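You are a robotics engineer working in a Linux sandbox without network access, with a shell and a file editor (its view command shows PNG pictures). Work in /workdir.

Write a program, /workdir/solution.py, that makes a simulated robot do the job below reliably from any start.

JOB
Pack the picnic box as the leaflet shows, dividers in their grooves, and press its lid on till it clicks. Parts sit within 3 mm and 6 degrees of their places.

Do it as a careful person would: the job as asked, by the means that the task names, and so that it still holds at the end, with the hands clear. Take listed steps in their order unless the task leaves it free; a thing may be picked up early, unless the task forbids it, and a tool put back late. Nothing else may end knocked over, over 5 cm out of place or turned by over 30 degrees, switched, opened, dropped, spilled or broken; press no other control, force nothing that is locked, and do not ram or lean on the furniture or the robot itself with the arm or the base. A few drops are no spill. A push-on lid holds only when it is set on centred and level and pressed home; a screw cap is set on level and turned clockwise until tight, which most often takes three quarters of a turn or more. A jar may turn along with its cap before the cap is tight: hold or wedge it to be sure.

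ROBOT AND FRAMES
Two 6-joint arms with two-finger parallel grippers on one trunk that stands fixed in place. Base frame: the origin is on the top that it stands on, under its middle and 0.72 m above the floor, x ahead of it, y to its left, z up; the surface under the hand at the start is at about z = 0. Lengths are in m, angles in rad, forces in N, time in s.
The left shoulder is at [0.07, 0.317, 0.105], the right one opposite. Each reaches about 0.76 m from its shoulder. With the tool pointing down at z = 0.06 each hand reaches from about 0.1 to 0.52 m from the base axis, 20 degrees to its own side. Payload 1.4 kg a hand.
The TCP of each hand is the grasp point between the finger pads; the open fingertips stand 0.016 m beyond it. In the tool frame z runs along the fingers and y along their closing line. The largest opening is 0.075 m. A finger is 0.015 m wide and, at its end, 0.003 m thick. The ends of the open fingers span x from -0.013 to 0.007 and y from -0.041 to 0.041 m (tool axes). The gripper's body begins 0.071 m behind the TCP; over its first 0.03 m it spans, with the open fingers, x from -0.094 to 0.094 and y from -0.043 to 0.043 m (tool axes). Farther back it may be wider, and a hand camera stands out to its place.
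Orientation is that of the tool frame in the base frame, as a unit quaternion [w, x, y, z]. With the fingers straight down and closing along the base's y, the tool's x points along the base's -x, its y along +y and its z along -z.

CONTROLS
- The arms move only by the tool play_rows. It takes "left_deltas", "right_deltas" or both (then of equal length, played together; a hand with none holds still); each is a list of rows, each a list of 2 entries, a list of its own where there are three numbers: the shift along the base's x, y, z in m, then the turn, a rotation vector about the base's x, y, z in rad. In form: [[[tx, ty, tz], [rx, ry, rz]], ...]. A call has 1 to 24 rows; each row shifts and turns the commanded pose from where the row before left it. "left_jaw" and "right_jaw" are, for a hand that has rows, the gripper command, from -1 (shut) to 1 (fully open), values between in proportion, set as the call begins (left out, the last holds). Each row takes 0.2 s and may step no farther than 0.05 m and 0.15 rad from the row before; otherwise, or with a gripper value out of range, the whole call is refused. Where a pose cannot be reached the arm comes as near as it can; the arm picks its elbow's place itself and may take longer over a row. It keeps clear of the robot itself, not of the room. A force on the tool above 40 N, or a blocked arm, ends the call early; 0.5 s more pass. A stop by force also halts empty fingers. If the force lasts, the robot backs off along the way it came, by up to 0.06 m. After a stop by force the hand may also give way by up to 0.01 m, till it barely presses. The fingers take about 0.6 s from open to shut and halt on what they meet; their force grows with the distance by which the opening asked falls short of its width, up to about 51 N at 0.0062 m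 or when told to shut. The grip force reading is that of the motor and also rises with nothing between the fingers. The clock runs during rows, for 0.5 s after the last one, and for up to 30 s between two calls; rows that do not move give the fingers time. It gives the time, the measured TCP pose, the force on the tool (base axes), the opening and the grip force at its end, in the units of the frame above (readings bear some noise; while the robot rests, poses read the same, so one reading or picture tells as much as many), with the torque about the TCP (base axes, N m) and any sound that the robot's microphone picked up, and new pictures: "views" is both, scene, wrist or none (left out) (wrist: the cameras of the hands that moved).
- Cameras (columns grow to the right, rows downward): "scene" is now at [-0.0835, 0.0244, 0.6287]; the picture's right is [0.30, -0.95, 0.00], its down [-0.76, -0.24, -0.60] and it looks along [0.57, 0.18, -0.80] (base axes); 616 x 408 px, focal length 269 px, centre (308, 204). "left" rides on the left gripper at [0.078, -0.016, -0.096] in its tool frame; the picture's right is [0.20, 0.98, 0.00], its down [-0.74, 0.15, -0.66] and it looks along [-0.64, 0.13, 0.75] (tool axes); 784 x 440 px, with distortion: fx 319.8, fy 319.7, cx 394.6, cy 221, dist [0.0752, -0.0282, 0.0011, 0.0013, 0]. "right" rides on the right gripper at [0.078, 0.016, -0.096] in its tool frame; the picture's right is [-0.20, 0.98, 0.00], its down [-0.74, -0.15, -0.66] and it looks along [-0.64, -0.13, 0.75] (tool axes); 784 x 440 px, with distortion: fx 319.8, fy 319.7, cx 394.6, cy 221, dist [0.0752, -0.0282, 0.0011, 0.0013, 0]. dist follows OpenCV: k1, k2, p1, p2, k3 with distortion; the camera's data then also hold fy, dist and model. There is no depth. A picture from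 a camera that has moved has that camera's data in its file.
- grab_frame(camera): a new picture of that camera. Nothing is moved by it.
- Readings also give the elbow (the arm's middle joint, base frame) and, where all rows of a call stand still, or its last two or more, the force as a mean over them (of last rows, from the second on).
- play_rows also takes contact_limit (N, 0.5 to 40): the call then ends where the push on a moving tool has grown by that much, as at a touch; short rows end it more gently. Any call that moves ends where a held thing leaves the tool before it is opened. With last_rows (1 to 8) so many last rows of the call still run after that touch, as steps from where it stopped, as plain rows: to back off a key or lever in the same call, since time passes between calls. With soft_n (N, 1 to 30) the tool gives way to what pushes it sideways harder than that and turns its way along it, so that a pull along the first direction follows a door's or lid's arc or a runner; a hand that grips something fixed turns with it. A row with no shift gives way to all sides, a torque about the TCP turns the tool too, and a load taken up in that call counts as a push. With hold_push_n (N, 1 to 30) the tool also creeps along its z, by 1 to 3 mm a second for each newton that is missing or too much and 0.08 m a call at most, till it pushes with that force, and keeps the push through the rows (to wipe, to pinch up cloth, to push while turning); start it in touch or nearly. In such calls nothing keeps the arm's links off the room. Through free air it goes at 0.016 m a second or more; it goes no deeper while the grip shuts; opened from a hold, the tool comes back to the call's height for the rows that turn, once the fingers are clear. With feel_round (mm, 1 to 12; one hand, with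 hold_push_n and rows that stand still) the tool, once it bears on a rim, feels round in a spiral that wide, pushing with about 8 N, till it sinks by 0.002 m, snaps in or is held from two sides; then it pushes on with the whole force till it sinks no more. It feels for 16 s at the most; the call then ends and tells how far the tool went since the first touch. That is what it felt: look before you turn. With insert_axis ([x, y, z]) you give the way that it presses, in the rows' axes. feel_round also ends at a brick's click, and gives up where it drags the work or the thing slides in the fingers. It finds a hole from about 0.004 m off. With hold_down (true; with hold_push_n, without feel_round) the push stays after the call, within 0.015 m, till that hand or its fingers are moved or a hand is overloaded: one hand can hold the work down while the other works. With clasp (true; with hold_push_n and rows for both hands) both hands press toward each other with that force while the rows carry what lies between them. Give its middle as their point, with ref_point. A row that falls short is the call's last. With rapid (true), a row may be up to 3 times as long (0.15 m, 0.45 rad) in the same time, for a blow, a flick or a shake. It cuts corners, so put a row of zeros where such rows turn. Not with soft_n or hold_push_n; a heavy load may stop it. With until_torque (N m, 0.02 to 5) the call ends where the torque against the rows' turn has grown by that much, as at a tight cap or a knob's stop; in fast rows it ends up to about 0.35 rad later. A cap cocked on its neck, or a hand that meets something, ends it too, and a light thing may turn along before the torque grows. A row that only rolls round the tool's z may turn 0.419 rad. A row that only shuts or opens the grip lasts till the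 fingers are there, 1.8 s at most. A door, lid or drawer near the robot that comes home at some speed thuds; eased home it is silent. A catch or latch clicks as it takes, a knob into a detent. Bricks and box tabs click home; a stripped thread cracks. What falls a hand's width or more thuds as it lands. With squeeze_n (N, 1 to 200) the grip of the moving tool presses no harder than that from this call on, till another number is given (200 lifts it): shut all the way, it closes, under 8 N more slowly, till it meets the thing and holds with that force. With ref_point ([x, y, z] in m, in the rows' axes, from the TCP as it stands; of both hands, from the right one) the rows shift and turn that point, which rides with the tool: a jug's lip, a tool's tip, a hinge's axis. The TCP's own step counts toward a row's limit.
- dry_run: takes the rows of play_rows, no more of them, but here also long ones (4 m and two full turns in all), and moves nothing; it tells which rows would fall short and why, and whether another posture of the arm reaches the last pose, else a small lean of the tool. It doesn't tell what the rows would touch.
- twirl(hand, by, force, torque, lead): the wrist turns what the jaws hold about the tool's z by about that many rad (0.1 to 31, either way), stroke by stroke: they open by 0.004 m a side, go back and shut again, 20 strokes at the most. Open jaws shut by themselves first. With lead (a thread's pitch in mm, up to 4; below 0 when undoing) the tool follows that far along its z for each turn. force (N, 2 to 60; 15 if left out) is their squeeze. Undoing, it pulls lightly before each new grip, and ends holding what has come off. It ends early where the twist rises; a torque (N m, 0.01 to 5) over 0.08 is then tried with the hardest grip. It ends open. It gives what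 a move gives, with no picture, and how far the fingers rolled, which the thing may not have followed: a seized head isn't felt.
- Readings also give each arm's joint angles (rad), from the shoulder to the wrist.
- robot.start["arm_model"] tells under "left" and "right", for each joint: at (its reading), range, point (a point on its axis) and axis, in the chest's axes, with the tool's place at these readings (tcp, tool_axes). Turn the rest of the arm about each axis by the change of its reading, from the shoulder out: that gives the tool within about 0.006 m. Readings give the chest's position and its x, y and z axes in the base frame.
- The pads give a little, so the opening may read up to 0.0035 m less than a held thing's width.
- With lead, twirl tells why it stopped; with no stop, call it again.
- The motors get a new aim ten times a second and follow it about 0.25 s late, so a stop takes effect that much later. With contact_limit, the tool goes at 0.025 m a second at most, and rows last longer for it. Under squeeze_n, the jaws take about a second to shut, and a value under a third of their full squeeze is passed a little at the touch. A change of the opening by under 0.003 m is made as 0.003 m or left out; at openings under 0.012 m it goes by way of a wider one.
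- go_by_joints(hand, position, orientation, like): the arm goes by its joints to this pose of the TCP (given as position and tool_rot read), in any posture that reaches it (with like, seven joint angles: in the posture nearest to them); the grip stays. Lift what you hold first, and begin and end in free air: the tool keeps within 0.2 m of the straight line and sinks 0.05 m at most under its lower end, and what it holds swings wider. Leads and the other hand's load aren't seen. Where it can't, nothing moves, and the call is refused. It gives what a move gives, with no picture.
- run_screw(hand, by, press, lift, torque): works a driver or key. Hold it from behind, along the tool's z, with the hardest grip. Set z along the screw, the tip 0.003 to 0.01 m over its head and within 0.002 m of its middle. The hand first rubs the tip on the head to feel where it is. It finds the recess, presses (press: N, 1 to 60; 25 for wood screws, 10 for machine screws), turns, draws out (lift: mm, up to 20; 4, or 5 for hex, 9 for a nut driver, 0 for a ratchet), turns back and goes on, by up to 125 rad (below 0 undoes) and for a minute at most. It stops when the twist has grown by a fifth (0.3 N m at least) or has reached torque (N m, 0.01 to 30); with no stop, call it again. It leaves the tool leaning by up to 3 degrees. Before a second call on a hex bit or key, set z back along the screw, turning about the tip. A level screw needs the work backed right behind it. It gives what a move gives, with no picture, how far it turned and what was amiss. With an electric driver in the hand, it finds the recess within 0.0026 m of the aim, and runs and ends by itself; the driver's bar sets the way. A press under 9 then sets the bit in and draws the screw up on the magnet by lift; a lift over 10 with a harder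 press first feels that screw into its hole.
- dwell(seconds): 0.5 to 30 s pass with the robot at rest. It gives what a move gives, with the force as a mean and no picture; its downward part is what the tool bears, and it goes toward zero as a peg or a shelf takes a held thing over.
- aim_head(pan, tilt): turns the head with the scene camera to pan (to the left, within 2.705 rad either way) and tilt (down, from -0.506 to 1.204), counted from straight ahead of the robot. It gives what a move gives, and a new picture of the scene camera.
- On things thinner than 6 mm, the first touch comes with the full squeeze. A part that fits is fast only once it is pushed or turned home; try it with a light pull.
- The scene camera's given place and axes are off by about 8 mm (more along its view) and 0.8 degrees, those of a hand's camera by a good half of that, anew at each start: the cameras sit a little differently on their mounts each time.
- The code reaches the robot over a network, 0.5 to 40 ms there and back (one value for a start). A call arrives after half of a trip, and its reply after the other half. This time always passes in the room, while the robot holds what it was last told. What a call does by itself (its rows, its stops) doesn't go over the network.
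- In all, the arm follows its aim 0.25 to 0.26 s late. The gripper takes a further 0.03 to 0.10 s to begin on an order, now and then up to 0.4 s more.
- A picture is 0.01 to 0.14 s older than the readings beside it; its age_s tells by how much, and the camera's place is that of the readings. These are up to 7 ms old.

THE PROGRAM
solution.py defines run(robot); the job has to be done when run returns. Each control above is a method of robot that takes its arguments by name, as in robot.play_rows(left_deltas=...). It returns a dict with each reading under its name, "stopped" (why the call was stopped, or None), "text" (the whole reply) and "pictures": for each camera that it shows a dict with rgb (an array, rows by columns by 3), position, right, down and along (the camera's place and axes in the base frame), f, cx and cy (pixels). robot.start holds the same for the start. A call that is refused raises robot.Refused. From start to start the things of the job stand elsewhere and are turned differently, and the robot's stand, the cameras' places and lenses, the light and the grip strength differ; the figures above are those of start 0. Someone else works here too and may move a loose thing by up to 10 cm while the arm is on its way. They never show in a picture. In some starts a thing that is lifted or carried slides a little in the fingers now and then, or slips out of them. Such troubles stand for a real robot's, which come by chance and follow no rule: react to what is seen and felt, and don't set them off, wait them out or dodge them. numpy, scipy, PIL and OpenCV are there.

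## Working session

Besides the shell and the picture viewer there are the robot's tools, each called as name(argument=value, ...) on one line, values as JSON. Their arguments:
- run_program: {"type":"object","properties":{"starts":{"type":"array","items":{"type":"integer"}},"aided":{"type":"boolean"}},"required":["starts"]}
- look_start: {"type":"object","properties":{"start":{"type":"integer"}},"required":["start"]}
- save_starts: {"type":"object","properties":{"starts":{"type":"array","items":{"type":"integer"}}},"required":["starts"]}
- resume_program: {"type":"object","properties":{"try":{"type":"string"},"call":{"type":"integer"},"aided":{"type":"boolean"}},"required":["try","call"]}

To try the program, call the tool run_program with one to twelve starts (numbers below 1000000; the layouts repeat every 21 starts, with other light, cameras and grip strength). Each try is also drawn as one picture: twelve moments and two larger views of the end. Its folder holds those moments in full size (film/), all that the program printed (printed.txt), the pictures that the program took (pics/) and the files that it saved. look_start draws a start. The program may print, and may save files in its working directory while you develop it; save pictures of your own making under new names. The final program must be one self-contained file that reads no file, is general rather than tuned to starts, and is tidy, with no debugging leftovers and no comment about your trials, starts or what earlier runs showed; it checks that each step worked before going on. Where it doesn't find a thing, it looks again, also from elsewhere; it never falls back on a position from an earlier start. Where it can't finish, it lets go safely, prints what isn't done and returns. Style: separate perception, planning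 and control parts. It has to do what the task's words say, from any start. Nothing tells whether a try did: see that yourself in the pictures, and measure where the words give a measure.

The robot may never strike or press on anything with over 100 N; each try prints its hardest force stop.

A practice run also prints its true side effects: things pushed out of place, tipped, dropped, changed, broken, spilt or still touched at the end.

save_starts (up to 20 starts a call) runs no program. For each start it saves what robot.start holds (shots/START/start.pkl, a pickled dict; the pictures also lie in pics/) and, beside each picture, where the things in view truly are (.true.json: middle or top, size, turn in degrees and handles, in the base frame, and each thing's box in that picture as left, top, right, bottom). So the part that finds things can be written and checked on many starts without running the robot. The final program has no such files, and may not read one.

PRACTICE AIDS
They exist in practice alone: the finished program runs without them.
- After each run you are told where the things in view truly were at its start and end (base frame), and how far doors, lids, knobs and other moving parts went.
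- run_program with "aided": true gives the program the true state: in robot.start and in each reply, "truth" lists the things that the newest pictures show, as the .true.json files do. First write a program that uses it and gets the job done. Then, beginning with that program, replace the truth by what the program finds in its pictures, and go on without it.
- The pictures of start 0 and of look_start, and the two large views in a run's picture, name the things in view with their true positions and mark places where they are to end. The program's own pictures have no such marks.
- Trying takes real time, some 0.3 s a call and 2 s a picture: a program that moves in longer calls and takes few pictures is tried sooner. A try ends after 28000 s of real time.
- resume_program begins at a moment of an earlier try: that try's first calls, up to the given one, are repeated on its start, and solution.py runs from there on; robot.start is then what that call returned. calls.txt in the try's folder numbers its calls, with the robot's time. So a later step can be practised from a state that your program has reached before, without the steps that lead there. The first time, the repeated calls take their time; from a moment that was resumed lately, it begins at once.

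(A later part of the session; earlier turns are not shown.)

```bash
cd /workdir && sed -n 278,322p src/f_control.py && cat src/e_plan.py
```

```text
        self.scene.focus, arm = thing, self.arms[thing.parent]
        if self.move.spot is not None or self.unseen > 1 or not self.planner.set_down(arm.hand, self.planner.delivery(thing), self.move.width):
            self.set_aside(arm)
        elif thing.kind in DIVIDERS:
            self.insert(arm)
        elif thing.kind is LID:
            self.cover(arm)
        else:
            self.put(arm, lambda: self.planner.delivery(thing), self.scene.box)

    def steady(self):
        """Make sure that what should be in a hand still is, and that both hands are clear of the table's things."""
        for hand, arm in self.arms.items():
            if hand.held:
                arm.play(still=3)
            if hand.held and not arm.holds(hand.girth):
                arm.look()
                if not self.scene.shows(hand.held) or hand.held.kind.squeeze:
                    print("The %s has slipped out of the fingers." % hand.held.kind.name)
                    self.scene.lose(hand.held)
                    arm.play(still=2, opening=min(hand.girth + 20 * MM, OPEN))
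            arm.rise()

    def withdraw(self):
        """Set down whatever is still held, and draw both hands back."""
        for hand, arm in self.arms.items():
            steps = [] if self.closed else [self.steady, lambda: hand.held and self.set_aside(arm)]
            for step in steps + [lambda: hand.held and self.lower(arm), lambda: arm.travel(self.planner.parking(hand))]:
                with contextlib.suppress(Setback):
                    step()

    # ---- looking ----------------------------------------------------------------------

    def overview(self, sideways=0.0, down=0.0):
        reply = self.robot.aim_head(pan=self.gaze[0] + sideways, tilt=min(self.gaze[1] + down, 1.2))
        self.scene.read(reply)
        self.scene.observe("scene", reply["pictures"]["scene"])

    def make_way(self, arm, point):
        """Draw the other arm back if it stands near a point."""
        for other in self.arms.values():
            if other is not arm and self.planner.crowds(other.hand, arm.hand, point):
                other.travel(self.planner.parking(other.hand, point))

    def inspect(self, point, across=np.zeros(3), distance=0.07):
# ======================================================================================
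# Planning
# ======================================================================================

IMPOSSIBLE = 1e3
EASY_REACH = 0.66
RUN_UPS = np.array([4.5, 7.5, 10.5]) * MM    # lightly shut fingers close in 3 mm steps; from here, one ends in a slight dent


def _gripper_cloud():
    """Points on a shut gripper, and the side that each moves to as it opens."""
    points = []
    for z in (15.8, 14, 12, 10, 8, 5.5, 3, 0, -4, -8, -13, -19, -26, -35, -47, -55):
        back, front, inner, outer = (np.interp(z, FINGER[:, 0], column) for column in FINGER.T[1:])
        across = np.linspace(back, front, 4 if z > -10 else 5)
        points += [(x, side * outer, z, side) for side in (-1, 1) for x in across]
        points += [(x, side * inner, z, side) for side in (-1, 1) for x in (back, front)]
    points += [(x, y, z, 0) for x in (-94, -45, 10) for y in (-62, -25, 25, 62) for z in (-58, -95)]
    points += [(x, y, z, 0) for x, z in ((35, -125), (68, -96), (86, -89), (102, -108), (-80, -166)) for y in (-27, 0, 27)]
    points = np.array(points, float)
    return points[:, :3] * MM, points[:, 3:] * (0, 1, 0)


GRIPPER, GRIPPER_SIDES = _gripper_cloud()
PADS = (abs(GRIPPER[:, 1]) < 1 * MM) & (GRIPPER[:, 2] > -15 * MM)


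def gripper_points(width):
    return GRIPPER + GRIPPER_SIDES * np.reshape(width, np.shape(width) + (1, 1)) / 2


def load_points(hand):
    """Points on a gripper and on what it holds, in the tool's frame."""
    held = [carry(hand.held.local, hand.held.kind.points)] if hand.held else []
    return np.vstack([gripper_points(hand.width), *held])


def clearance(points, obstacles, enough, floor=True):
    """For each set of points, the distance to the table or the nearest (solid, pose)."""
    flat = points.reshape(-1, 3)
    room = np.minimum(flat[:, 2], enough) if floor else np.full(len(flat), enough)
    low, high = flat.min(0), flat.max(0)
    for solid, pose in obstacles:
        centre = pose[:3, :3] @ solid.centre + pose[:3, 3]
        extent = abs(pose[:3, :3]) @ (solid.high - solid.low) / 2 + enough
        if (centre + extent > low).all() and (centre - extent < high).all():
            near = np.flatnonzero(flat[:, 2] < centre[2] + extent[2])
            near = near[(abs(flat[near, :2] - centre[:2]) < extent[:2]).all(1)]
            room[near] = np.minimum(room[near], solid.distance(carry(inverse(pose), flat[near])))
    return room.reshape(points.shape[:-1]).min(-1)


@dataclass(eq=False)
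class Grip:
    """A way of holding a part: the tool's pose in the part's frame, up to the part's symmetry."""
    tool: np.ndarray
    width: float
    span: float     # the width as the open fingers pass it
    cost: float
    final: bool     # whether the part may go into the box held like this


def spins(kind):
    return turn(2, np.arange(0, 360, 10 if kind.is_round else 180) * DEG)


def grips(kind, far):
    """Steep grips for the box, flat ones for a long reach, and ones from the side for a toppled thing."""
    ways = []

    def add(pitches, bites, offsets=(0,), sides=(0,), rolls=(0,)):
        ways.extend(itertools.product(pitches, bites, offsets, sides, rolls))

    if kind in DIVIDERS:
        add((0, 10, 20), kind.bites)
    elif kind is LID:
        add((-15, 0, 10, 20, 30, 40), kind.bites[:2], sides=(0, 90))
        flat = (47, 54, 59, 63, 65, 67)[:6 if far else 4], kind.bites[far:2 + far]
        add(*flat, (0, -16), (0, -15, 15, -27, 27))
        add(*flat, sides=(90, 78, 102, 67, 113, 58, 122))
    else:
        sides, offsets = ((0,), (0, -5, -9)) if kind.is_round else ((0, 90), (0,))
        add((-44, -36, -15, 0, 10, 20, 30, 40), kind.bites, sides=sides)
        add((47, 53, 57, 62, 68, 73), kind.bites[-2:], offsets, sides, (0, -14, 14) if far else (0,))
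        add((47, 54), kind.bites[:1], rolls=(0, -14, 14))
        add((-90, -70, 70, 90), kind.bites[:len(kind.topples)])
    found = []
    for pitch, bite, offset, side, roll in ways:
        tool = (shift(offset * MM, 0, bite * MM) @ turn(2, side * DEG) @ turn(0, roll * DEG) @ turn(1, -pitch * DEG)
                @ DOWN @ shift(*-BITE))
        skew = abs((side + 45) % 90 - 45)
        heights, halves = kind.solids[0].layers.T[[0, 1 if side > 45 else 2]]
        width = 2 * np.interp(np.linspace(bite - 5.5, bite + 12) * MM, heights, halves).max()
        cost = 0.15 * kind.bites.index(bite) + 0.3 * (side > 45) + 0.1 * (abs(roll) + skew) + abs(offset) * 0.15 * kind.small
        final = not side and not roll and -20 < pitch <= (30 if kind.small else 20)
        found.append(Grip(tool, width, width + 0.6 * MM * skew, cost, final))
    return found


@dataclass
class Move:
    """One pick and set-down: the hand, its pose in the part's frame, and the part's next resting pose."""
    hand: Hand
    tool: np.ndarray
    width: float
    opening: float
    spot: np.ndarray = None     # None for the part's place in the box
    stroke: list = None         # poses that the part is led through before it is set down


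class Planner:
    """Chooses hands, grips, stops on the way and routes."""

    def __init__(self, scene):
        self.scene = scene
        self.hands = list(scene.hands.values())
        self.barred = []    # (hand, tool pose) that the robot would not reach

    def place(self, thing):
        """Where the leaflet puts a thing, in the base frame."""
        if thing.kind is LID:
            return self.scene.box.pose @ shift(z=20 * MM)
        kind, u, v, angle = PLAN[self.scene.parts.index(thing)]
        level = FLOOR + CUP_FLOOR * (kind in CAKES)
        return self.scene.box.pose @ shift(u * MM, v * MM, level) @ turn(2, angle * DEG)

    def delivery(self, thing):
        """Where a thing is let go: just above its place, and for a cake halfway towards the middle of its cup."""
        pose = shift(z=(3 if thing.kind in CAKES else 0.5) * MM) @ self.place(thing)
        if thing.kind in CAKES:
            cup = self.scene.parts[self.scene.parts.index(thing) - len(CAKES)]
            pose[:2, 3] += (cup.middle - self.place(cup)[:3, 3])[:2] / 2
        return pose

    def stands(self, thing):
        """Two slanting poses in which a divider can be stood on the box's floor, clear of the grooves."""
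        middle = self.scene.box.pose @ shift(0 if thing.kind is LONG_DIVIDER else -40 * MM, -24.5 * MM, FLOOR)
        along = heading(self.place(thing)) - heading(middle)
        return [middle @ turn(2, along + slant * DEG) for slant in (-22, 22)]

    def misfit(self, thing):
        """How far a thing is from its place, as a share of what is allowed."""
        if thing.lost or thing.parent is not self.scene.box:
            return np.inf
        kind, off = thing.kind, inverse(self.place(thing)) @ thing.pose
        cosine = off[2, 2] if kind.is_round else (abs(np.diag(off)[:3]).sum() - 1) / 2
        shares = [norm(carry(off, kind.middle[None])[0] - kind.middle) / (3 * MM), np.arccos(min(cosine, 1)) / (6 * DEG)]
        if not kind.small:
            shares.append(abs(carry(off, kind.points)[:, 2] - kind.points[:, 2]).max() / (3.5 * MM))
        return max(shares)

    def error(self, thing):  #DEV
        off = inverse(self.place(thing)) @ thing.pose  #DEV
        off = off @ turn(2, -heading(off) if thing.kind.is_round else np.pi * (off[0, 0] < 0))  #DEV
        return np.r_[(carry(off, thing.kind.middle[None])[0] - thing.kind.middle) / MM, rotvec(off[:3, :3]) / DEG]  #DEV
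  #DEV
    def next_part(self):
        """The first part in the leaflet's order that is not yet packed; of like parts, the nearest goes first."""
        parts = self.scene.parts
        first = next((thing for thing in parts if not thing.packed), None)
        if first is None or first.parent:
            return first
        nearest = min((thing for thing in parts if thing.kind is first.kind and not thing.parent),
                      key=lambda t: np.inf if t.lost else self.remoteness(t))
        i, j = parts.index(first), parts.index(nearest)
        parts[i], parts[j] = nearest, first
        return nearest

    def cruise(self):
        """A height above everything on the table but the leaflet."""
        lid = self.scene.lid
        return (90 if lid.parent is self.scene.box else 68) * MM

    def obstacles(self, *but):
        poses = [(t, t.pose) for t in self.scene.things if t.known and t not in but and not isinstance(t.parent, Hand)]
        fixed = [(solid, np.eye(4)) for solid in TRUNK]
        fixed += [(solid, shift(*hand.linkage.base)) for solid in FOOT for hand in self.hands]
        fixed += [(COUNTER, self.scene.mat.pose)] if self.scene.mat.known else []
        return [(solid, pose) for thing, pose in poses for solid in thing.solids] + fixed

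    def _slack(self, hand, poses):
        """How far a hand's joints keep from their limits at true poses; none where the robot has declined to go."""
        slack = hand.linkage.slack(hand.reading_for(poses, rounds=1))
        for barred in (pose for owner, pose in self.barred if owner is hand):
            alike = (poses * barred)[..., :3, :3].sum((-1, -2)) > 1 + 2 * np.cos(12 * DEG)
            slack[alike & (norm(poses[..., :3, 3] - barred[:3, 3]) < 0.02)] = 0
        return slack

    def _rate(self, thing, pose, tools, widths, gap, tolerance=-0.2 * MM):
        """Cost per hand of each tool pose (part's frame) on a thing at a pose, and the room it leaves."""
        poses = pose @ tools
        slack = np.array([np.minimum(self._slack(hand, poses), self._slack(hand, raised(hand, poses, 0.045)) + 0.03)
                          for hand in self.hands])
        room = np.full(slack.shape[1:], -1.0)
        usable = slack.max(0) > 0.04
        if usable.any():
            own = [(solid, pose) for solid in thing.solids[1:] if thing.kind is LID]
            widths = np.broadcast_to(widths, usable.shape)[usable]
            shut = gripper_points(np.maximum(widths - 5 * MM, 0.75 * widths))[:, PADS]
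            points = carry(poses[usable], np.hstack([gripper_points(widths + 2 * gap), shut]))
            room[usable] = clearance(points, self.obstacles(thing) + own, 10 * MM)
        straight = np.array([hand.linkage.joints(poses)[..., 2] - 0.5 for hand in self.hands]).clip(0)
        cost = (np.exp(-(slack.clip(0) - 0.04) / 0.12) + 1.5 * np.exp(-straight / 0.25) + 3 * np.exp(-straight / 0.07)
                + 2 * np.exp(-room.clip(-2 * MM) / (1.5 * MM)) + 3 * (1 + poses[..., 2, 2]))
        return np.where((slack > 0.04) & (room > -tolerance), cost, IMPOSSIBLE), room

    def choose(self, thing, prefer=None, strokes=None):
        """The best next move for a thing: into the box, to a free spot, or through a stroke and back. None if there is none."""
        kind, options = thing.kind, grips(thing.kind, bool(self.remoteness(thing) > EASY_REACH))
        tools = spins(kind) @ np.array([grip.tool for grip in options])[:, None]
        spans = np.array([[grip.span] for grip in options])
        own = np.array([grip.cost for grip in options])
        final = np.array([grip.final for grip in options])

        def rate(pose, among=None, gap=3.5 * MM):
            among, costs = useful if among is None else among, np.full((2, len(options)), IMPOSSIBLE)
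            costs[:, among] = self._rate(thing, pose, tools[among], spans[among], gap)[0].min(-1)
            return costs

        put = rate(self.delivery(thing), final, 1.5 * MM)
        gap = (1.5 if thing.parent and kind.small else 3.5) * MM
        pick, room = self._rate(thing, thing.pose, tools, spans, gap)
        if prefer:
            kept = inverse(thing.pose) @ prefer[1]
            pick += 0.5 * (3 - (tools[..., :3, :3] * kept[:3, :3]).sum((-1, -2))).clip(max=0.6)
            pick[1 - self.hands.index(prefer[0])] += 1
        take = pick.min(-1) + own
        useful = final | (take.min(0) < IMPOSSIBLE) | thing.toppled
        plans = [(take + put, None)]
        if strokes:
            plans = [(take + rate(stroke[0]) + rate(stroke[-1]), thing.pose, stroke) for stroke in strokes]
        elif kind not in DIVIDERS and 2.8 < plans[0][0].min() and take.min() < IMPOSSIBLE:
            for standing, leaning, lying in self._stops(thing):
                upright = rate(standing)
                onward = (upright + own + put).min() + 1
                plans.append((take + upright + onward, standing))
                if min(total.min() for total, _ in plans) >= IMPOSSIBLE:
                    plans += [(take + rate(pose) + onward + 1, pose) for pose in leaning]
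                    for pose in lying:
                        there = rate(pose)
                        plans.append((take + there + (there + own + upright).min() + onward + 3, pose))
        total, *way = min(plans, key=lambda plan: plan[0].min())
        if total.min() >= IMPOSSIBLE:
            return None
        hand, index = np.unravel_index(total.argmin(), total.shape)
        grip, spin = options[index], pick[hand, index].argmin()
        gap += np.clip(room[index, spin] / 2, 0, 4.5 * MM)
        opening = grip.span + 2 * gap
        if not kind.squeeze:
            opening = grip.width + max(run_up for run_up in RUN_UPS if run_up <= max(opening - grip.width, RUN_UPS[0]))
        move = Move(self.hands[hand], tools[index, spin], grip.width, min(opening, OPEN), *way)
        move.cost = total.min(), room[index, spin]  #DEV
        return move

    def _stops(self, thing):
        """Poses at free spots: each an upright one, ones that keep the thing's lean, and ones that leave it lying."""
        kind, lean = thing.kind, np.arccos(min(abs(thing.pose[2, 2]), 1))
        for spot in self._free_spots(thing):
            turned = [resting(kind, turn(2, yaw) @ thing.pose, spot[:3, 3]) for yaw in np.arange(12) * 30 * DEG]
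            for k in range(1 if kind.is_round else 6):
                leaning = turned if k == 0 and 3 * DEG < lean < 35 * DEG else []
                yield spot @ turn(2, k * 30 * DEG), leaning, turned if k == 0 and lean >= 35 * DEG else []

    def nearest_foot(self, point):
        return min((hand.foot for hand in self.hands), key=lambda foot: norm(point - foot))

    def remoteness(self, thing):
        return norm(thing.middle - self.nearest_foot(thing.middle))

    def strokes(self, thing):
        """Ways to rake a far thing nearer in a corner of the lid, round the mat's edge if it stands off the mat."""
        scene, foot, margin = self.scene, self.nearest_foot(thing.middle), 12 * MM
        radius, axes = thing.kind.half.max(), scene.mat.pose[:3, :2].T
        axes = axes * np.sign(axes @ (foot - thing.middle))[:, None]
        path = [thing.middle * (1, 1, 0)]
        grounded = scene.on_mat(path[0])[0] < 3 * MM - radius and thing.pose[2, 2] > np.cos(7 * DEG)
        while len(path) < 4 or (norm(path[-1] - foot) > EASY_REACH - margin and len(path) < 30):
            steps = path[-1] + margin * np.array([(foot - path[-1]) / norm(foot - path[-1]), *axes])
            climbs = scene.on_mat(steps) > max(scene.on_mat(path[-1])[0] + 0.1 * MM, -radius - margin - 3 * MM)
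            path.append(steps[np.argmin(climbs & grounded)])
        height = max(carry(thing.pose, thing.kind.points)[:, 2].max() - 22 * MM, MAT.height + 4 * MM)
        strokes = [[shift(*point + (half - radius - margin) @ axes + (0, 0, height)) @ turn(2, heading(scene.mat.pose) + yaw)
                    for point in path] for half, yaw in ((LID_HOLLOW, 0), (LID_HOLLOW[::-1], 90 * DEG))]
        return [stroke for stroke in strokes if all(self.vacant(scene.lid, pose, thing, scene.cloth) for pose in stroke)]

    def refuge(self, hand, width):
        """A free spot at which the held thing can be set down as it is held; None if there is none."""
        stops = list(self._stops(hand.held))
        poses = [stop[0] for stop in stops] + [pose for stop in stops for pose in stop[1] + stop[2]]
        return next((pose for pose in poses if self.set_down(hand, pose, width)), None)

    def vacant(self, thing, pose, *but):
        others, own = self.obstacles(thing, self.scene.mat, *but), [(solid, pose) for solid in thing.solids]
        theirs = np.vstack([carry(there, solid.points) for solid, there in others])
        return min(clearance(points, solids, 5 * MM, floor=False)
                   for points, solids in ((carry(pose, thing.kind.points), others), (theirs, own))) > 2 * MM

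    def _free_spots(self, thing):
        """Bare, level places to set a thing down: one handy for each arm, and one that both reach."""
        grid = np.stack(np.meshgrid(np.arange(-0.4, 0.4, 0.015), np.arange(-0.27, 0.13, 0.015), [0.0]), -1)
        points = carry(self.scene.mat.pose, grid.reshape(-1, 3))
        inside = self.scene.on_mat(points)
        size = thing.kind.radius if thing.kind.small else norm(thing.kind.half)
        room = clearance(points[:, None] + (0, 0, 0.017), self.obstacles(thing, self.scene.mat), 0.2, floor=False) - size
        level = (abs(inside) > size + 5 * MM) if thing.kind.small else inside > 0.07
        reach = np.array([norm(points - hand.linkage.base) for hand in self.hands])
        crowding = 2 * np.exp(-room / 0.025) + IMPOSSIBLE * ~(level & (room > 8 * MM)) + 0.3 * (inside < 0)
        awkward = ((reach - 0.33) / 0.13) ** 2
        points[:, 2] = MAT.height * (inside > 0)
        costs = [crowding + extra for extra in (*awkward, awkward.mean(0))]
        picks = dict.fromkeys(cost.argmin() for cost in costs if cost.min() < 4)
        return [shift(*points[i]) @ turn(2, heading(self.scene.mat.pose)) for i in picks]

    def set_down(self, hand, pose, width):
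        """The spin of the held thing at a pose that suits the hand best, its room and its cost; None if none does."""
        thing, options = hand.held, spins(hand.held.kind)
        costs, room = self._rate(thing, pose, options @ inverse(thing.local), width, 1.5 * MM, tolerance=1.5 * MM)
        cost = costs[self.hands.index(hand)]
        return (options[cost.argmin()], room[cost.argmin()], cost.min()) if cost.min() < IMPOSSIBLE else None

    def viewpoint(self, point, across, distance):
        """A hand, and its pose for a look at a point from a distance; the view crosses a direction, if one is given."""
        tilts, swings, further = (grid.ravel() for grid in np.meshgrid(
            np.arange(0, 67, 11) * DEG, np.arange(-100, 101, 20) * DEG, (0, 0.04, 0.1, 0.2)))
        views = []
        for hand in self.hands:
            x, y, _ = point - hand.linkage.base
            poses = shift(*point) @ turn(2, np.arctan2(y, x)) @ turn(1, -tilts) @ turn(2, swings) @ DOWN
            poses[:, :3, 3] += (0.2 * poses[:, :3, 0] - poses[:, :3, 2]) * (distance + 16 * MM + further)[:, None]
            poses[:, 2, 3] += (self.cruise() - carry(poses, load_points(hand))[..., 2].min(1)).clip(0)
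            room = clearance(carry(poses, gripper_points(OPEN)), self.obstacles(), 12 * MM)
            slack = self._slack(hand, poses)
            costs = (np.hypot(x, y) + 0.17 * tilts + 0.05 * abs(swings) + 5 * further + 50 * (12 * MM - room)
                     + (poses[:, :3, 0] @ across) ** 2 + 0.2 * np.exp(-slack.clip(0) / 0.15)
                     + IMPOSSIBLE * ((slack < 0.06) | (room < 2 * MM)))
            views.append((costs.min(), hand, poses[costs.argmin()]))
        return min(views, key=lambda view: view[0])[1:]

    def beats(self, thing):
        """Points to search from close by: where a thing's paint was seen from afar, then where least has been seen."""
        scene, points = self.scene, []
        for hint in scene.hints.pop(thing.kind, [])[::-1]:
            taken = points + [t.middle for t in scene.parts if t.sure]
            if all(norm((hint - point)[:2]) > 0.025 for point in taken):
                points.append(hint)
        near = norm(AROUND_MAT[:, None] - AROUND_MAT) < 0.08
        for k in range(18 * scene.mat.known):
            if k % 2 and points:
                yield points.pop(0)
                continue
            cells = carry(scene.mat.pose, AROUND_MAT)
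            reach = np.min([norm(cells - hand.linkage.base) for hand in self.hands], 0)
            odds = scene.unsearched * (reach > 0.08) * (reach < 0.78) * (norm(cells) > 0.08)
            best = (odds * (near @ odds)).argmax()
            scene.unsearched[near[best]] *= 0.4
            yield cells[best]

    def parking(self, hand, point=np.zeros(3)):
        """A pose out of the way near the arm's foot: higher over furniture, and aside if the other arm has to reach near there."""
        outward = np.sign(hand.linkage.base[1]) * (65 if norm(point - hand.linkage.base) < 0.22 else 15) * DEG
        spot = shift(*hand.linkage.base) @ turn(2, outward) @ shift(0.28 if hand.held is self.scene.lid else 0.2)
        low, high = spot @ shift(z=0.15) @ DOWN, spot @ shift(0.02, 0, 0.27) @ turn(1, -40 * DEG) @ DOWN
        return low if clearance(carry(low, load_points(hand)), self.obstacles(), 25 * MM) > 20 * MM else high

    def crowds(self, idle, busy, point):
        """Whether an idle hand stands near the line on which the other arm reaches for a point."""
        line = np.linspace(busy.linkage.base, point, 12)
        here = idle.pose[:3, 3]
        return norm((line - here)[:, :2]).min() < 0.3 and norm(here - self.parking(idle, point)[:3, 3]) > 0.04

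    def route(self, hand, start, goal):
        """Readings along a free way between two readings, clear of the table's things and the leaflet."""
        linkage, obstacles = hand.linkage, self.obstacles()
        cloud = load_points(hand)
        first, last = linkage.joints(start), linkage.joints(goal)
        share = np.linspace(0, 1, 41)
        straight = linkage.tool(first + (last - first) * share[:, None])
        true = hand.pose @ inverse(hand.reading)
        lowest = carry(true @ straight, cloud)[..., 2].min(1)
        bulge = np.sin(share * np.pi).clip(0) ** 0.7
        sag = (np.minimum(np.interp(share, (0, 1), lowest[[0, -1]]), self.cruise()) - lowest).clip(0)
        detours = np.array(list(itertools.product(*[(0, -0.05, 0.05, -0.12, 0.12)] * 2, (0, 0.02, 0.05))))
        best = None
        for detour in detours[norm(detours).argsort(kind="stable")]:
            way = straight.copy()
            way[:, :3, 3] += np.outer(sag, (0, 0, 1)) + np.outer(bulge, detour)
            room = clearance(carry(true @ way, cloud), obstacles, 15 * MM)
            needed = np.minimum(room[0] + 0.06 * share, room[-1] + 0.06 * (1 - share)).clip(max=max(room[[0, -1]].min(), 5 * MM))
            merit = (room - needed).min() - (linkage.slack(way[1:-1]).min() < 0.005)
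            if best is None or merit > best[0]:
                best = merit, way
            if merit > -1 * MM:
                break
        return best[1]


def raised(hand, poses, height):
    """Tool poses lifted by a height, and drawn in as far as a stretched arm needs for that."""
    lifted = shift(z=height) @ poses
    lifted[..., :3, 3] += hand.linkage.overreach(lifted @ inverse(poses) @ hand.reading_for(poses, rounds=1))
    return lifted
```

```bash
cd /workdir && sed -n 1,360p src/d_scene.py
```

```text
# ======================================================================================
# Perception: one joint belief about the arms, the cameras and the things
# ======================================================================================

class Belief:
    """A Gaussian over all the small errors; each user owns a slot of it."""

    def __init__(self):
        self.mean, self.cov = np.zeros(0), np.zeros((0, 0))

    def claim(self, sigma):
        slot = slice(len(self.mean), len(self.mean) + len(sigma))
        self.mean, self.cov = np.pad(self.mean, (0, len(sigma))), np.pad(self.cov, (0, len(sigma)))
        self.reset(slot, np.diag(sigma ** 2))
        return slot

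    def reset(self, slot, covariance):
        self.fade(slot, np.zeros(len(covariance)), covariance)

    def fade(self, slot, keep, covariance):
        self.mean[slot] *= keep
        self.cov[slot] *= keep[:, None]
        self.cov[:, slot] *= keep
        self.cov[slot, slot] += covariance

    def update(self, slopes, information, pull):
        """Take in evidence about slopes @ errors."""
        cross = self.cov @ slopes.T
        gain = cross @ np.linalg.inv(np.eye(len(pull)) + information @ slopes @ cross)
        self.mean += gain @ pull
        self.cov -= gain @ information @ cross.T
        self.cov = (self.cov + self.cov.T) / 2


class Node:
    """Something with an uncertain pose on its parent; without a parent it is on the table."""

    def __init__(self, belief, parent=None, base=None, sigma=np.zeros(6)):
        self.belief, self.parent, self.base = belief, parent, base
        self.slot = belief.claim(sigma)

    @property
    def local(self):
        return self.base @ twisted(self.belief.mean[self.slot])

    @property
    def pose(self):
        return self.parent.pose @ self.local if self.parent else self.local

    def slopes(self):
        """The twist of this node, about the base frame's origin, per error."""
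        slopes = self.parent.slopes() if self.parent else np.zeros((6, len(self.belief.mean)))
        slopes[:, self.slot] += adjoint(self.pose)
        return slopes


class Thing(Node):
    """A part or an obstacle. It is known once found, and sure once seen from close by."""

    def __init__(self, belief, kind):
        super().__init__(belief)
        self.kind, self.solids = kind, kind.solids
        self.sure, self.seen, self.missed = False, -1, -1
        self.packed = False     # checked in its place, and left alone since
        self.reversal = 0.0     # the evidence that its top is where its foot is believed to be

    @property
    def known(self):
        return self.base is not None

    @property
    def lost(self):
        return not self.known or self.missed > self.seen

    @property
    def toppled(self):
        return abs(self.pose[2, 2]) < 0.5

    @property
    def middle(self):
        return (self.pose @ shift(*self.kind.middle))[:3, 3]

    def put(self, pose, sigma, parent=None):
        """Start afresh at a pose, with deviations about the middle in the parent's axes."""
        self.parent, self.base = parent, inverse(parent.pose) @ pose if parent else pose
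        self.belief.reset(self.slot, doubt(self.kind, self.base, sigma))
        self.solids = self.kind.solids

    def squash(self, factor):
        """Note that the fingers which hold it press it thinner by a factor."""
        axis = self.local[1, :3]
        warp = frame(np.eye(3) + (factor - 1) * np.outer(axis, axis), self.kind.middle)
        self.solids = [solid.warped(warp @ shift(*-self.kind.middle)) for solid in self.kind.solids]

    def reconsider(self):
        """Swap a toppled thing's top and foot if the evidence says so, and tell whether it did."""
        swap = self.reversal > 0 and self.toppled
        if swap:
            self.put(self.pose @ self.kind.flip, spread(0.7, 2), self.parent)
            self.reversal *= -1
        return swap

    def loosen(self, sigma):
        self.belief.fade(self.slot, np.ones(6), doubt(self.kind, self.base, sigma))


def doubt(kind, pose, sigma):
    change = adjoint(frame(pose[:3, :3].T, kind.middle))
    return change @ np.diag(sigma ** 2) @ change.T


class Hand:
    """Where a tool truly is: its reading, bent by joint offsets, sag, play and the arm's footing."""

    PLAY = np.full(6, 0.2 * DEG)
    MASSES = np.array([1.2, 1.0, 0.4, 1.2])     # upper arm, forearm, wrist, gripper
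    SHARES = np.array([[0, .5, .5, 0, 0, 0], [0, 0, .5, .5, 0, 0], [0, 0, 0, 1, 0, 0], [0, 0, 0, 0, 0, 1]])
    BORNE = np.arange(6)[:, None] <= np.array([1, 2, 3, 5])

    def __init__(self, belief, name, start):
        self.belief, self.name, self.parent = belief, name, None
        self.linkage = Linkage(start["arm_model"][name])
        self.footing = belief.claim(spread(7, 0.8))
        self.offsets = belief.claim(np.full(6, 1.5 * DEG))
        self.softness = belief.claim(np.array([0, 3, 4, 10, 10, 10]) * 1e-3)
        self.play = belief.claim(self.PLAY)
        self.joints = self.width = self.held = self.girth = None
        self.read(start)
        mount = inverse(self.reading) @ camera_pose(start["pictures"][name])
        self.camera = Node(belief, self, mount, spread(np.array([3.3, 3.3, 6]), 0.4))

    def read(self, reply):
        w, *xyz = reply[self.name + "_tool_rot"]
        self.reading = frame(Rotation.from_quat([*xyz, w]).as_matrix(), reply[self.name + "_position"])
        self.force, self.grip = np.array(reply[self.name + "_wrist_force"]), reply[self.name + "_gripper_force"]
        joints, width = self.linkage.joints(self.reading), reply[self.name + "_grip_width"]
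        if self.joints is not None:
            moved = (abs(joints - self.joints) - 0.0005).clip(0)
            keep = np.exp(-moved / 0.08)
            self.belief.fade(self.play, keep, np.diag(self.PLAY ** 2 * (1 - keep ** 2 + 0.3 * moved.any())))
        if self.width is None or abs(width - self.width) > 0.25 * MM:
            self.width, self.solids = width, finger_solids(width)
        self.joints = joints
        self.axes, self.loads = self._mechanics(joints)
        self._cache = None, None

    def _mechanics(self, joints):
        """The joints' unit twists and the torque that gravity puts on each."""
        links = self.linkage.links(joints)
        points = np.stack([link[..., :3, 3] for link in links], -2)
        axes = np.stack([link[..., :3, axis] for link, axis in zip(links, Linkage.AXES)], -2)
        weights = self.SHARES @ points
        weights[..., 3, :] -= 0.07 * axes[..., 5, :]
        levers = weights[..., None, :, :] - points[..., None, :]
        torques = 9.8 * (levers[..., 0] * axes[..., 1:2] - levers[..., 1] * axes[..., 0:1])
        return np.concatenate([np.cross(points, axes), axes], -1), (torques * self.BORNE) @ self.MASSES

    def truth(self, reading):
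        """The true tool pose at a reading, or at a stack of them."""
        mean, joints = self.belief.mean, self.linkage.joints(reading)
        bent = joints + mean[self.offsets] + mean[self.play] + mean[self.softness] * self._mechanics(joints)[1]
        base = shift(*self.linkage.base)
        footing = base @ twisted(mean[self.footing]) @ inverse(base)
        return footing @ self.linkage.tool(bent) @ inverse(self.linkage.tool(joints)) @ reading

    def reading_for(self, pose, rounds=3):
        """The reading at which the tool is truly at a pose."""
        reading = pose
        for _ in range(rounds):
            reading = reading @ inverse(self.truth(reading)) @ pose
        return reading

    @property
    def foot(self):
        return self.linkage.base + self.belief.mean[self.footing][:3]

    @property
    def pose(self):
        key = self.belief.mean.tobytes()
        if self._cache[0] != key:
            self._cache = key, self.truth(self.reading)
        return self._cache[1]

    def slopes(self):
        slopes = np.zeros((6, len(self.belief.mean)))
        slopes[:, self.footing] = adjoint(shift(*self.linkage.base))
        slopes[:, self.offsets] = slopes[:, self.play] = self.axes.T
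        slopes[:, self.softness] = self.axes.T * self.loads
        return slopes


def camera_pose(data):
    axes = np.array([data["right"], data["down"], data["along"]], float).T
    return frame(Rotation.from_matrix(axes).as_matrix(), data["position"])


def heading(pose):
    return np.arctan2(pose[1, 0], pose[0, 0])


def resting(kind, pose, point):
    """The pose moved so that the thing rests on the level of a point, with its middle above that point."""
    points = carry(pose, kind.points)
    middle = carry(pose, kind.middle[None])[0]
    return shift(point[0] - middle[0], point[1] - middle[1], point[2] - points[:, 2].min()) @ pose


def in_sight(kind):
    """How far the hand's camera is trusted with each way of shifting in the fingers.

    It sees a divider edge on, and a squashed cake's outline hardly tells how it leans.
    """
    return np.array([0.2, 1, 0.5, 1, 0.05, 1] if kind in DIVIDERS else [0.7, 1, 1, 1, 0.25, 1] if kind in CAKES else [1] * 6)


def pinched(kind, held, planned):
    """A thing's pose in the tool's frame once the pads have centred it and turned it flat against them."""
    axis = held[:3, :3] @ planned[1, :3]
    if kind.is_round:
        axis = np.array([0, 1, 0]) - held[:3, 2] * held[1, 2]
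    swing = np.cross(axis / norm(axis), (0, 1, 0))
    held = shift(*BITE) @ twisted(np.r_[0, 0, 0, swing]) @ shift(*-BITE) @ held
    return shift(y=-carry(held, kind.middle[None])[0, 1]) @ held


class Scene:
    """Finds and follows everything on the table in the pictures it is given."""

    def __init__(self, start):
        self.belief = belief = Belief()
        self.hands = {name: Hand(belief, name, start) for name in HANDS}
        self.cameras = {name: hand.camera for name, hand in self.hands.items()}
        self.cameras["scene"] = Node(belief, sigma=spread(np.array([8, 8, 14]), 0.9))
        self.gains = dict.fromkeys(self.cameras, np.array([0.95, 1.0, 1.12]))
        self.mat, self.box, self.leaflet, self.rack, self.cloth, self.lid = (
            Thing(belief, kind) for kind in (MAT, BOX, LEAFLET, RACK, CLOTH, LID))
        self.parts = [Thing(belief, kind) for kind, *_ in PLAN]
        self.things = [self.mat, self.box, *self.parts, self.lid, self.leaflet, self.rack, self.cloth]
        self.count, self.focus = 0, None
        self.hints = {}         # by kind, the points where the scene camera has seen its paint
        self.unsearched = np.ones(len(AROUND_MAT))      # the odds that a missing thing has been overlooked there
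        self.phantoms = []      # (kind, point) that a close look did not bear out

    def read(self, reply):
        for hand in self.hands.values():
            hand.read(reply)

    def take(self, hand, thing, planned, width, pose=None):
        """Note that a hand has closed on a thing of some width, about as planned (thing in the tool's frame)."""
        held = pinched(thing.kind, inverse(hand.pose) @ (thing.pose if pose is None else pose), planned)
        turns = np.array([2, 3, 2]) if thing.kind.small else np.array([0.7, 0.7, 0.4])
        thing.put(hand.pose @ held, spread(np.array([1.2, 0.3, 0.7]), turns) * in_sight(thing.kind), hand)
        hand.held, hand.girth = thing, width

    def seat(self, hand, level):
        """Note that what a hand holds has been pushed flat against the floor of the box."""
        thing = hand.held
        there = inverse(self.box.pose) @ thing.pose
        pose = self.box.pose @ resting(thing.kind, turn(2, heading(there)), (*carry(there, thing.kind.middle[None])[0, :2], level))
        self.take(hand, thing, inverse(hand.pose) @ pose, hand.girth, pose)

    def leave(self, hand, parent, level):
        """Note that a hand has let go of what it held, on a level in the box or on the table."""
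        thing, hand.held = hand.held, None
        pose, sigma = thing.pose, spread(2, 4)
        if abs(pose[2, 2]) > 0.9:
            upright = turn(2, heading(pose)) @ turn(0, np.pi * (pose[2, 2] < 0))
            pose = resting(thing.kind, upright, (*thing.middle[:2], level))
            sigma = spread(np.array([1.5, 1.5, 0.4]), np.array([1.2, 1.2, 3]) * (1 if thing.kind.small else 0.4))
        thing.put(pose, sigma, parent)
        if parent:
            self.jostle()

    def lose(self, thing):
        """Note that a thing is no longer where it was believed to be."""
        if isinstance(thing.parent, Hand):
            thing.parent.held = None
            thing.put(resting(thing.kind, thing.pose, thing.middle * (1, 1, 0)), spread(20, 20))
        if thing.sure:
            self.unsearched = 1 + 9.0 * (norm(carry(self.mat.pose, AROUND_MAT) - thing.middle) < 0.13)
        thing.sure, thing.seen, thing.missed = False, -1, self.count

    def refute(self, thing):
        """Note that what was taken for a thing from afar is something else."""
        self.phantoms.append((thing.kind, thing.middle))
        self.lose(thing)
        if thing is not self.box:
            thing.parent = thing.base = None

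    def shows(self, thing):
        """Whether the last picture showed a thing where it is now believed to be."""
        return thing.seen == self.count

    def jostle(self):
        """Allow for the box, and for what is in it, having been touched."""
        self.box.loosen(spread(np.array([0.6, 0.6, 0]), np.array([0, 0, 0.3])))
        for thing in self.parts:
            if thing.parent is self.box and thing.kind.small:
                thing.loosen(spread(np.array([0.4, 0.4, 0.1]), np.array([0.3, 0.3, 1])))

    def observe(self, name, data):
        """Update the belief with one picture."""
        self.count += 1
        for hand, thing in ((hand, hand.held) for hand in self.hands.values() if hand.held):
            thing.loosen(spread(np.array([0.2, 0.05, 0.2]), np.array([0.1, 0.5, 0.1])) * in_sight(thing.kind))
            if not thing.kind.squeeze:
                thing.squash(np.clip((hand.width + 0.4 * MM) / hand.girth, 0.6, 1) ** (0.5 if thing.kind in CAKES else 1))
        self.picture, self.camera = Picture(data, self.gains[name]), self.cameras[name]
        self.close = name != "scene"
        self.fits = []  #DEV
        if not self.close:
            self.camera.base = camera_pose(data)
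            if not self.mat.known:
                self._find_mat()
        if not self.mat.known or (self.close and not self.leaflet.known):
            return
        if self._balance(name):
            self.picture = Picture(data, self.gains[name])
        self._calibrate()
        self._regain()
        for thing in (self.mat, self.box, *self.parts, self.lid):
            if thing.known and (thing.sure or (not thing.lost and (not self.close or thing in (self.mat, self.box)))):
                self._follow(thing)
        if not self.close and not self.leaflet.known:
            self._find_surroundings()
        sought = [t for t in (self.box, self.lid, *self.parts)
                  if (t.lost or (self.close and not t.sure)) and not isinstance(t.parent, Hand)]
        for kind in dict.fromkeys(t.kind for t in sought):
            self._search([t for t in sought if t.kind is kind])
        if not self.rack.sure:
            self._find_rack()
        for thing in self.parts:
            if self.close and self.shows(thing) and thing.toppled and not isinstance(thing.parent, Hand):
                thing.reversal += self._weigh_ends(thing)
        if self.focus and self.focus.lost:
            self._note_searched()

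    # ---- what a picture should show ---------------------------------------------------

    def _others(self, *but):
        """Everything else that can hide a thing, as (solid, pose in the camera's frame)."""
        view = inverse(self.camera.pose)
        nodes = [t for t in self.things if t.known and t is not self.mat] + list(self.hands.values())
        nodes = [node for node in nodes if node not in but]
        poses = [view @ node.pose for node in nodes]
        return [(solid, pose) for node, pose in zip(nodes, poses) for solid in node.solids if solid.paint != "clear"]

    def _limbs(self):
        view = inverse(self.camera.pose)
        return [(solid, view @ hand.linkage.links(hand.joints)[link]) for hand in self.hands.values() for link, solid in LIMBS]

    def _relation(self, node):
        """A node's pose in the camera's frame, its twist per error, and that twist's covariance."""
        slopes = adjoint(inverse(node.pose)) @ (node.slopes() - self.camera.slopes())
        return inverse(self.camera.pose) @ node.pose, slopes, slopes @ self.belief.cov @ slopes.T

    def _on_level(self, pixels, height):
        """Where the sight lines through pixels meet a level plane."""
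        eye = self.camera.pose
        rays = self.picture.rays(np.asarray(pixels, float)) @ eye[:3, :3].T
```

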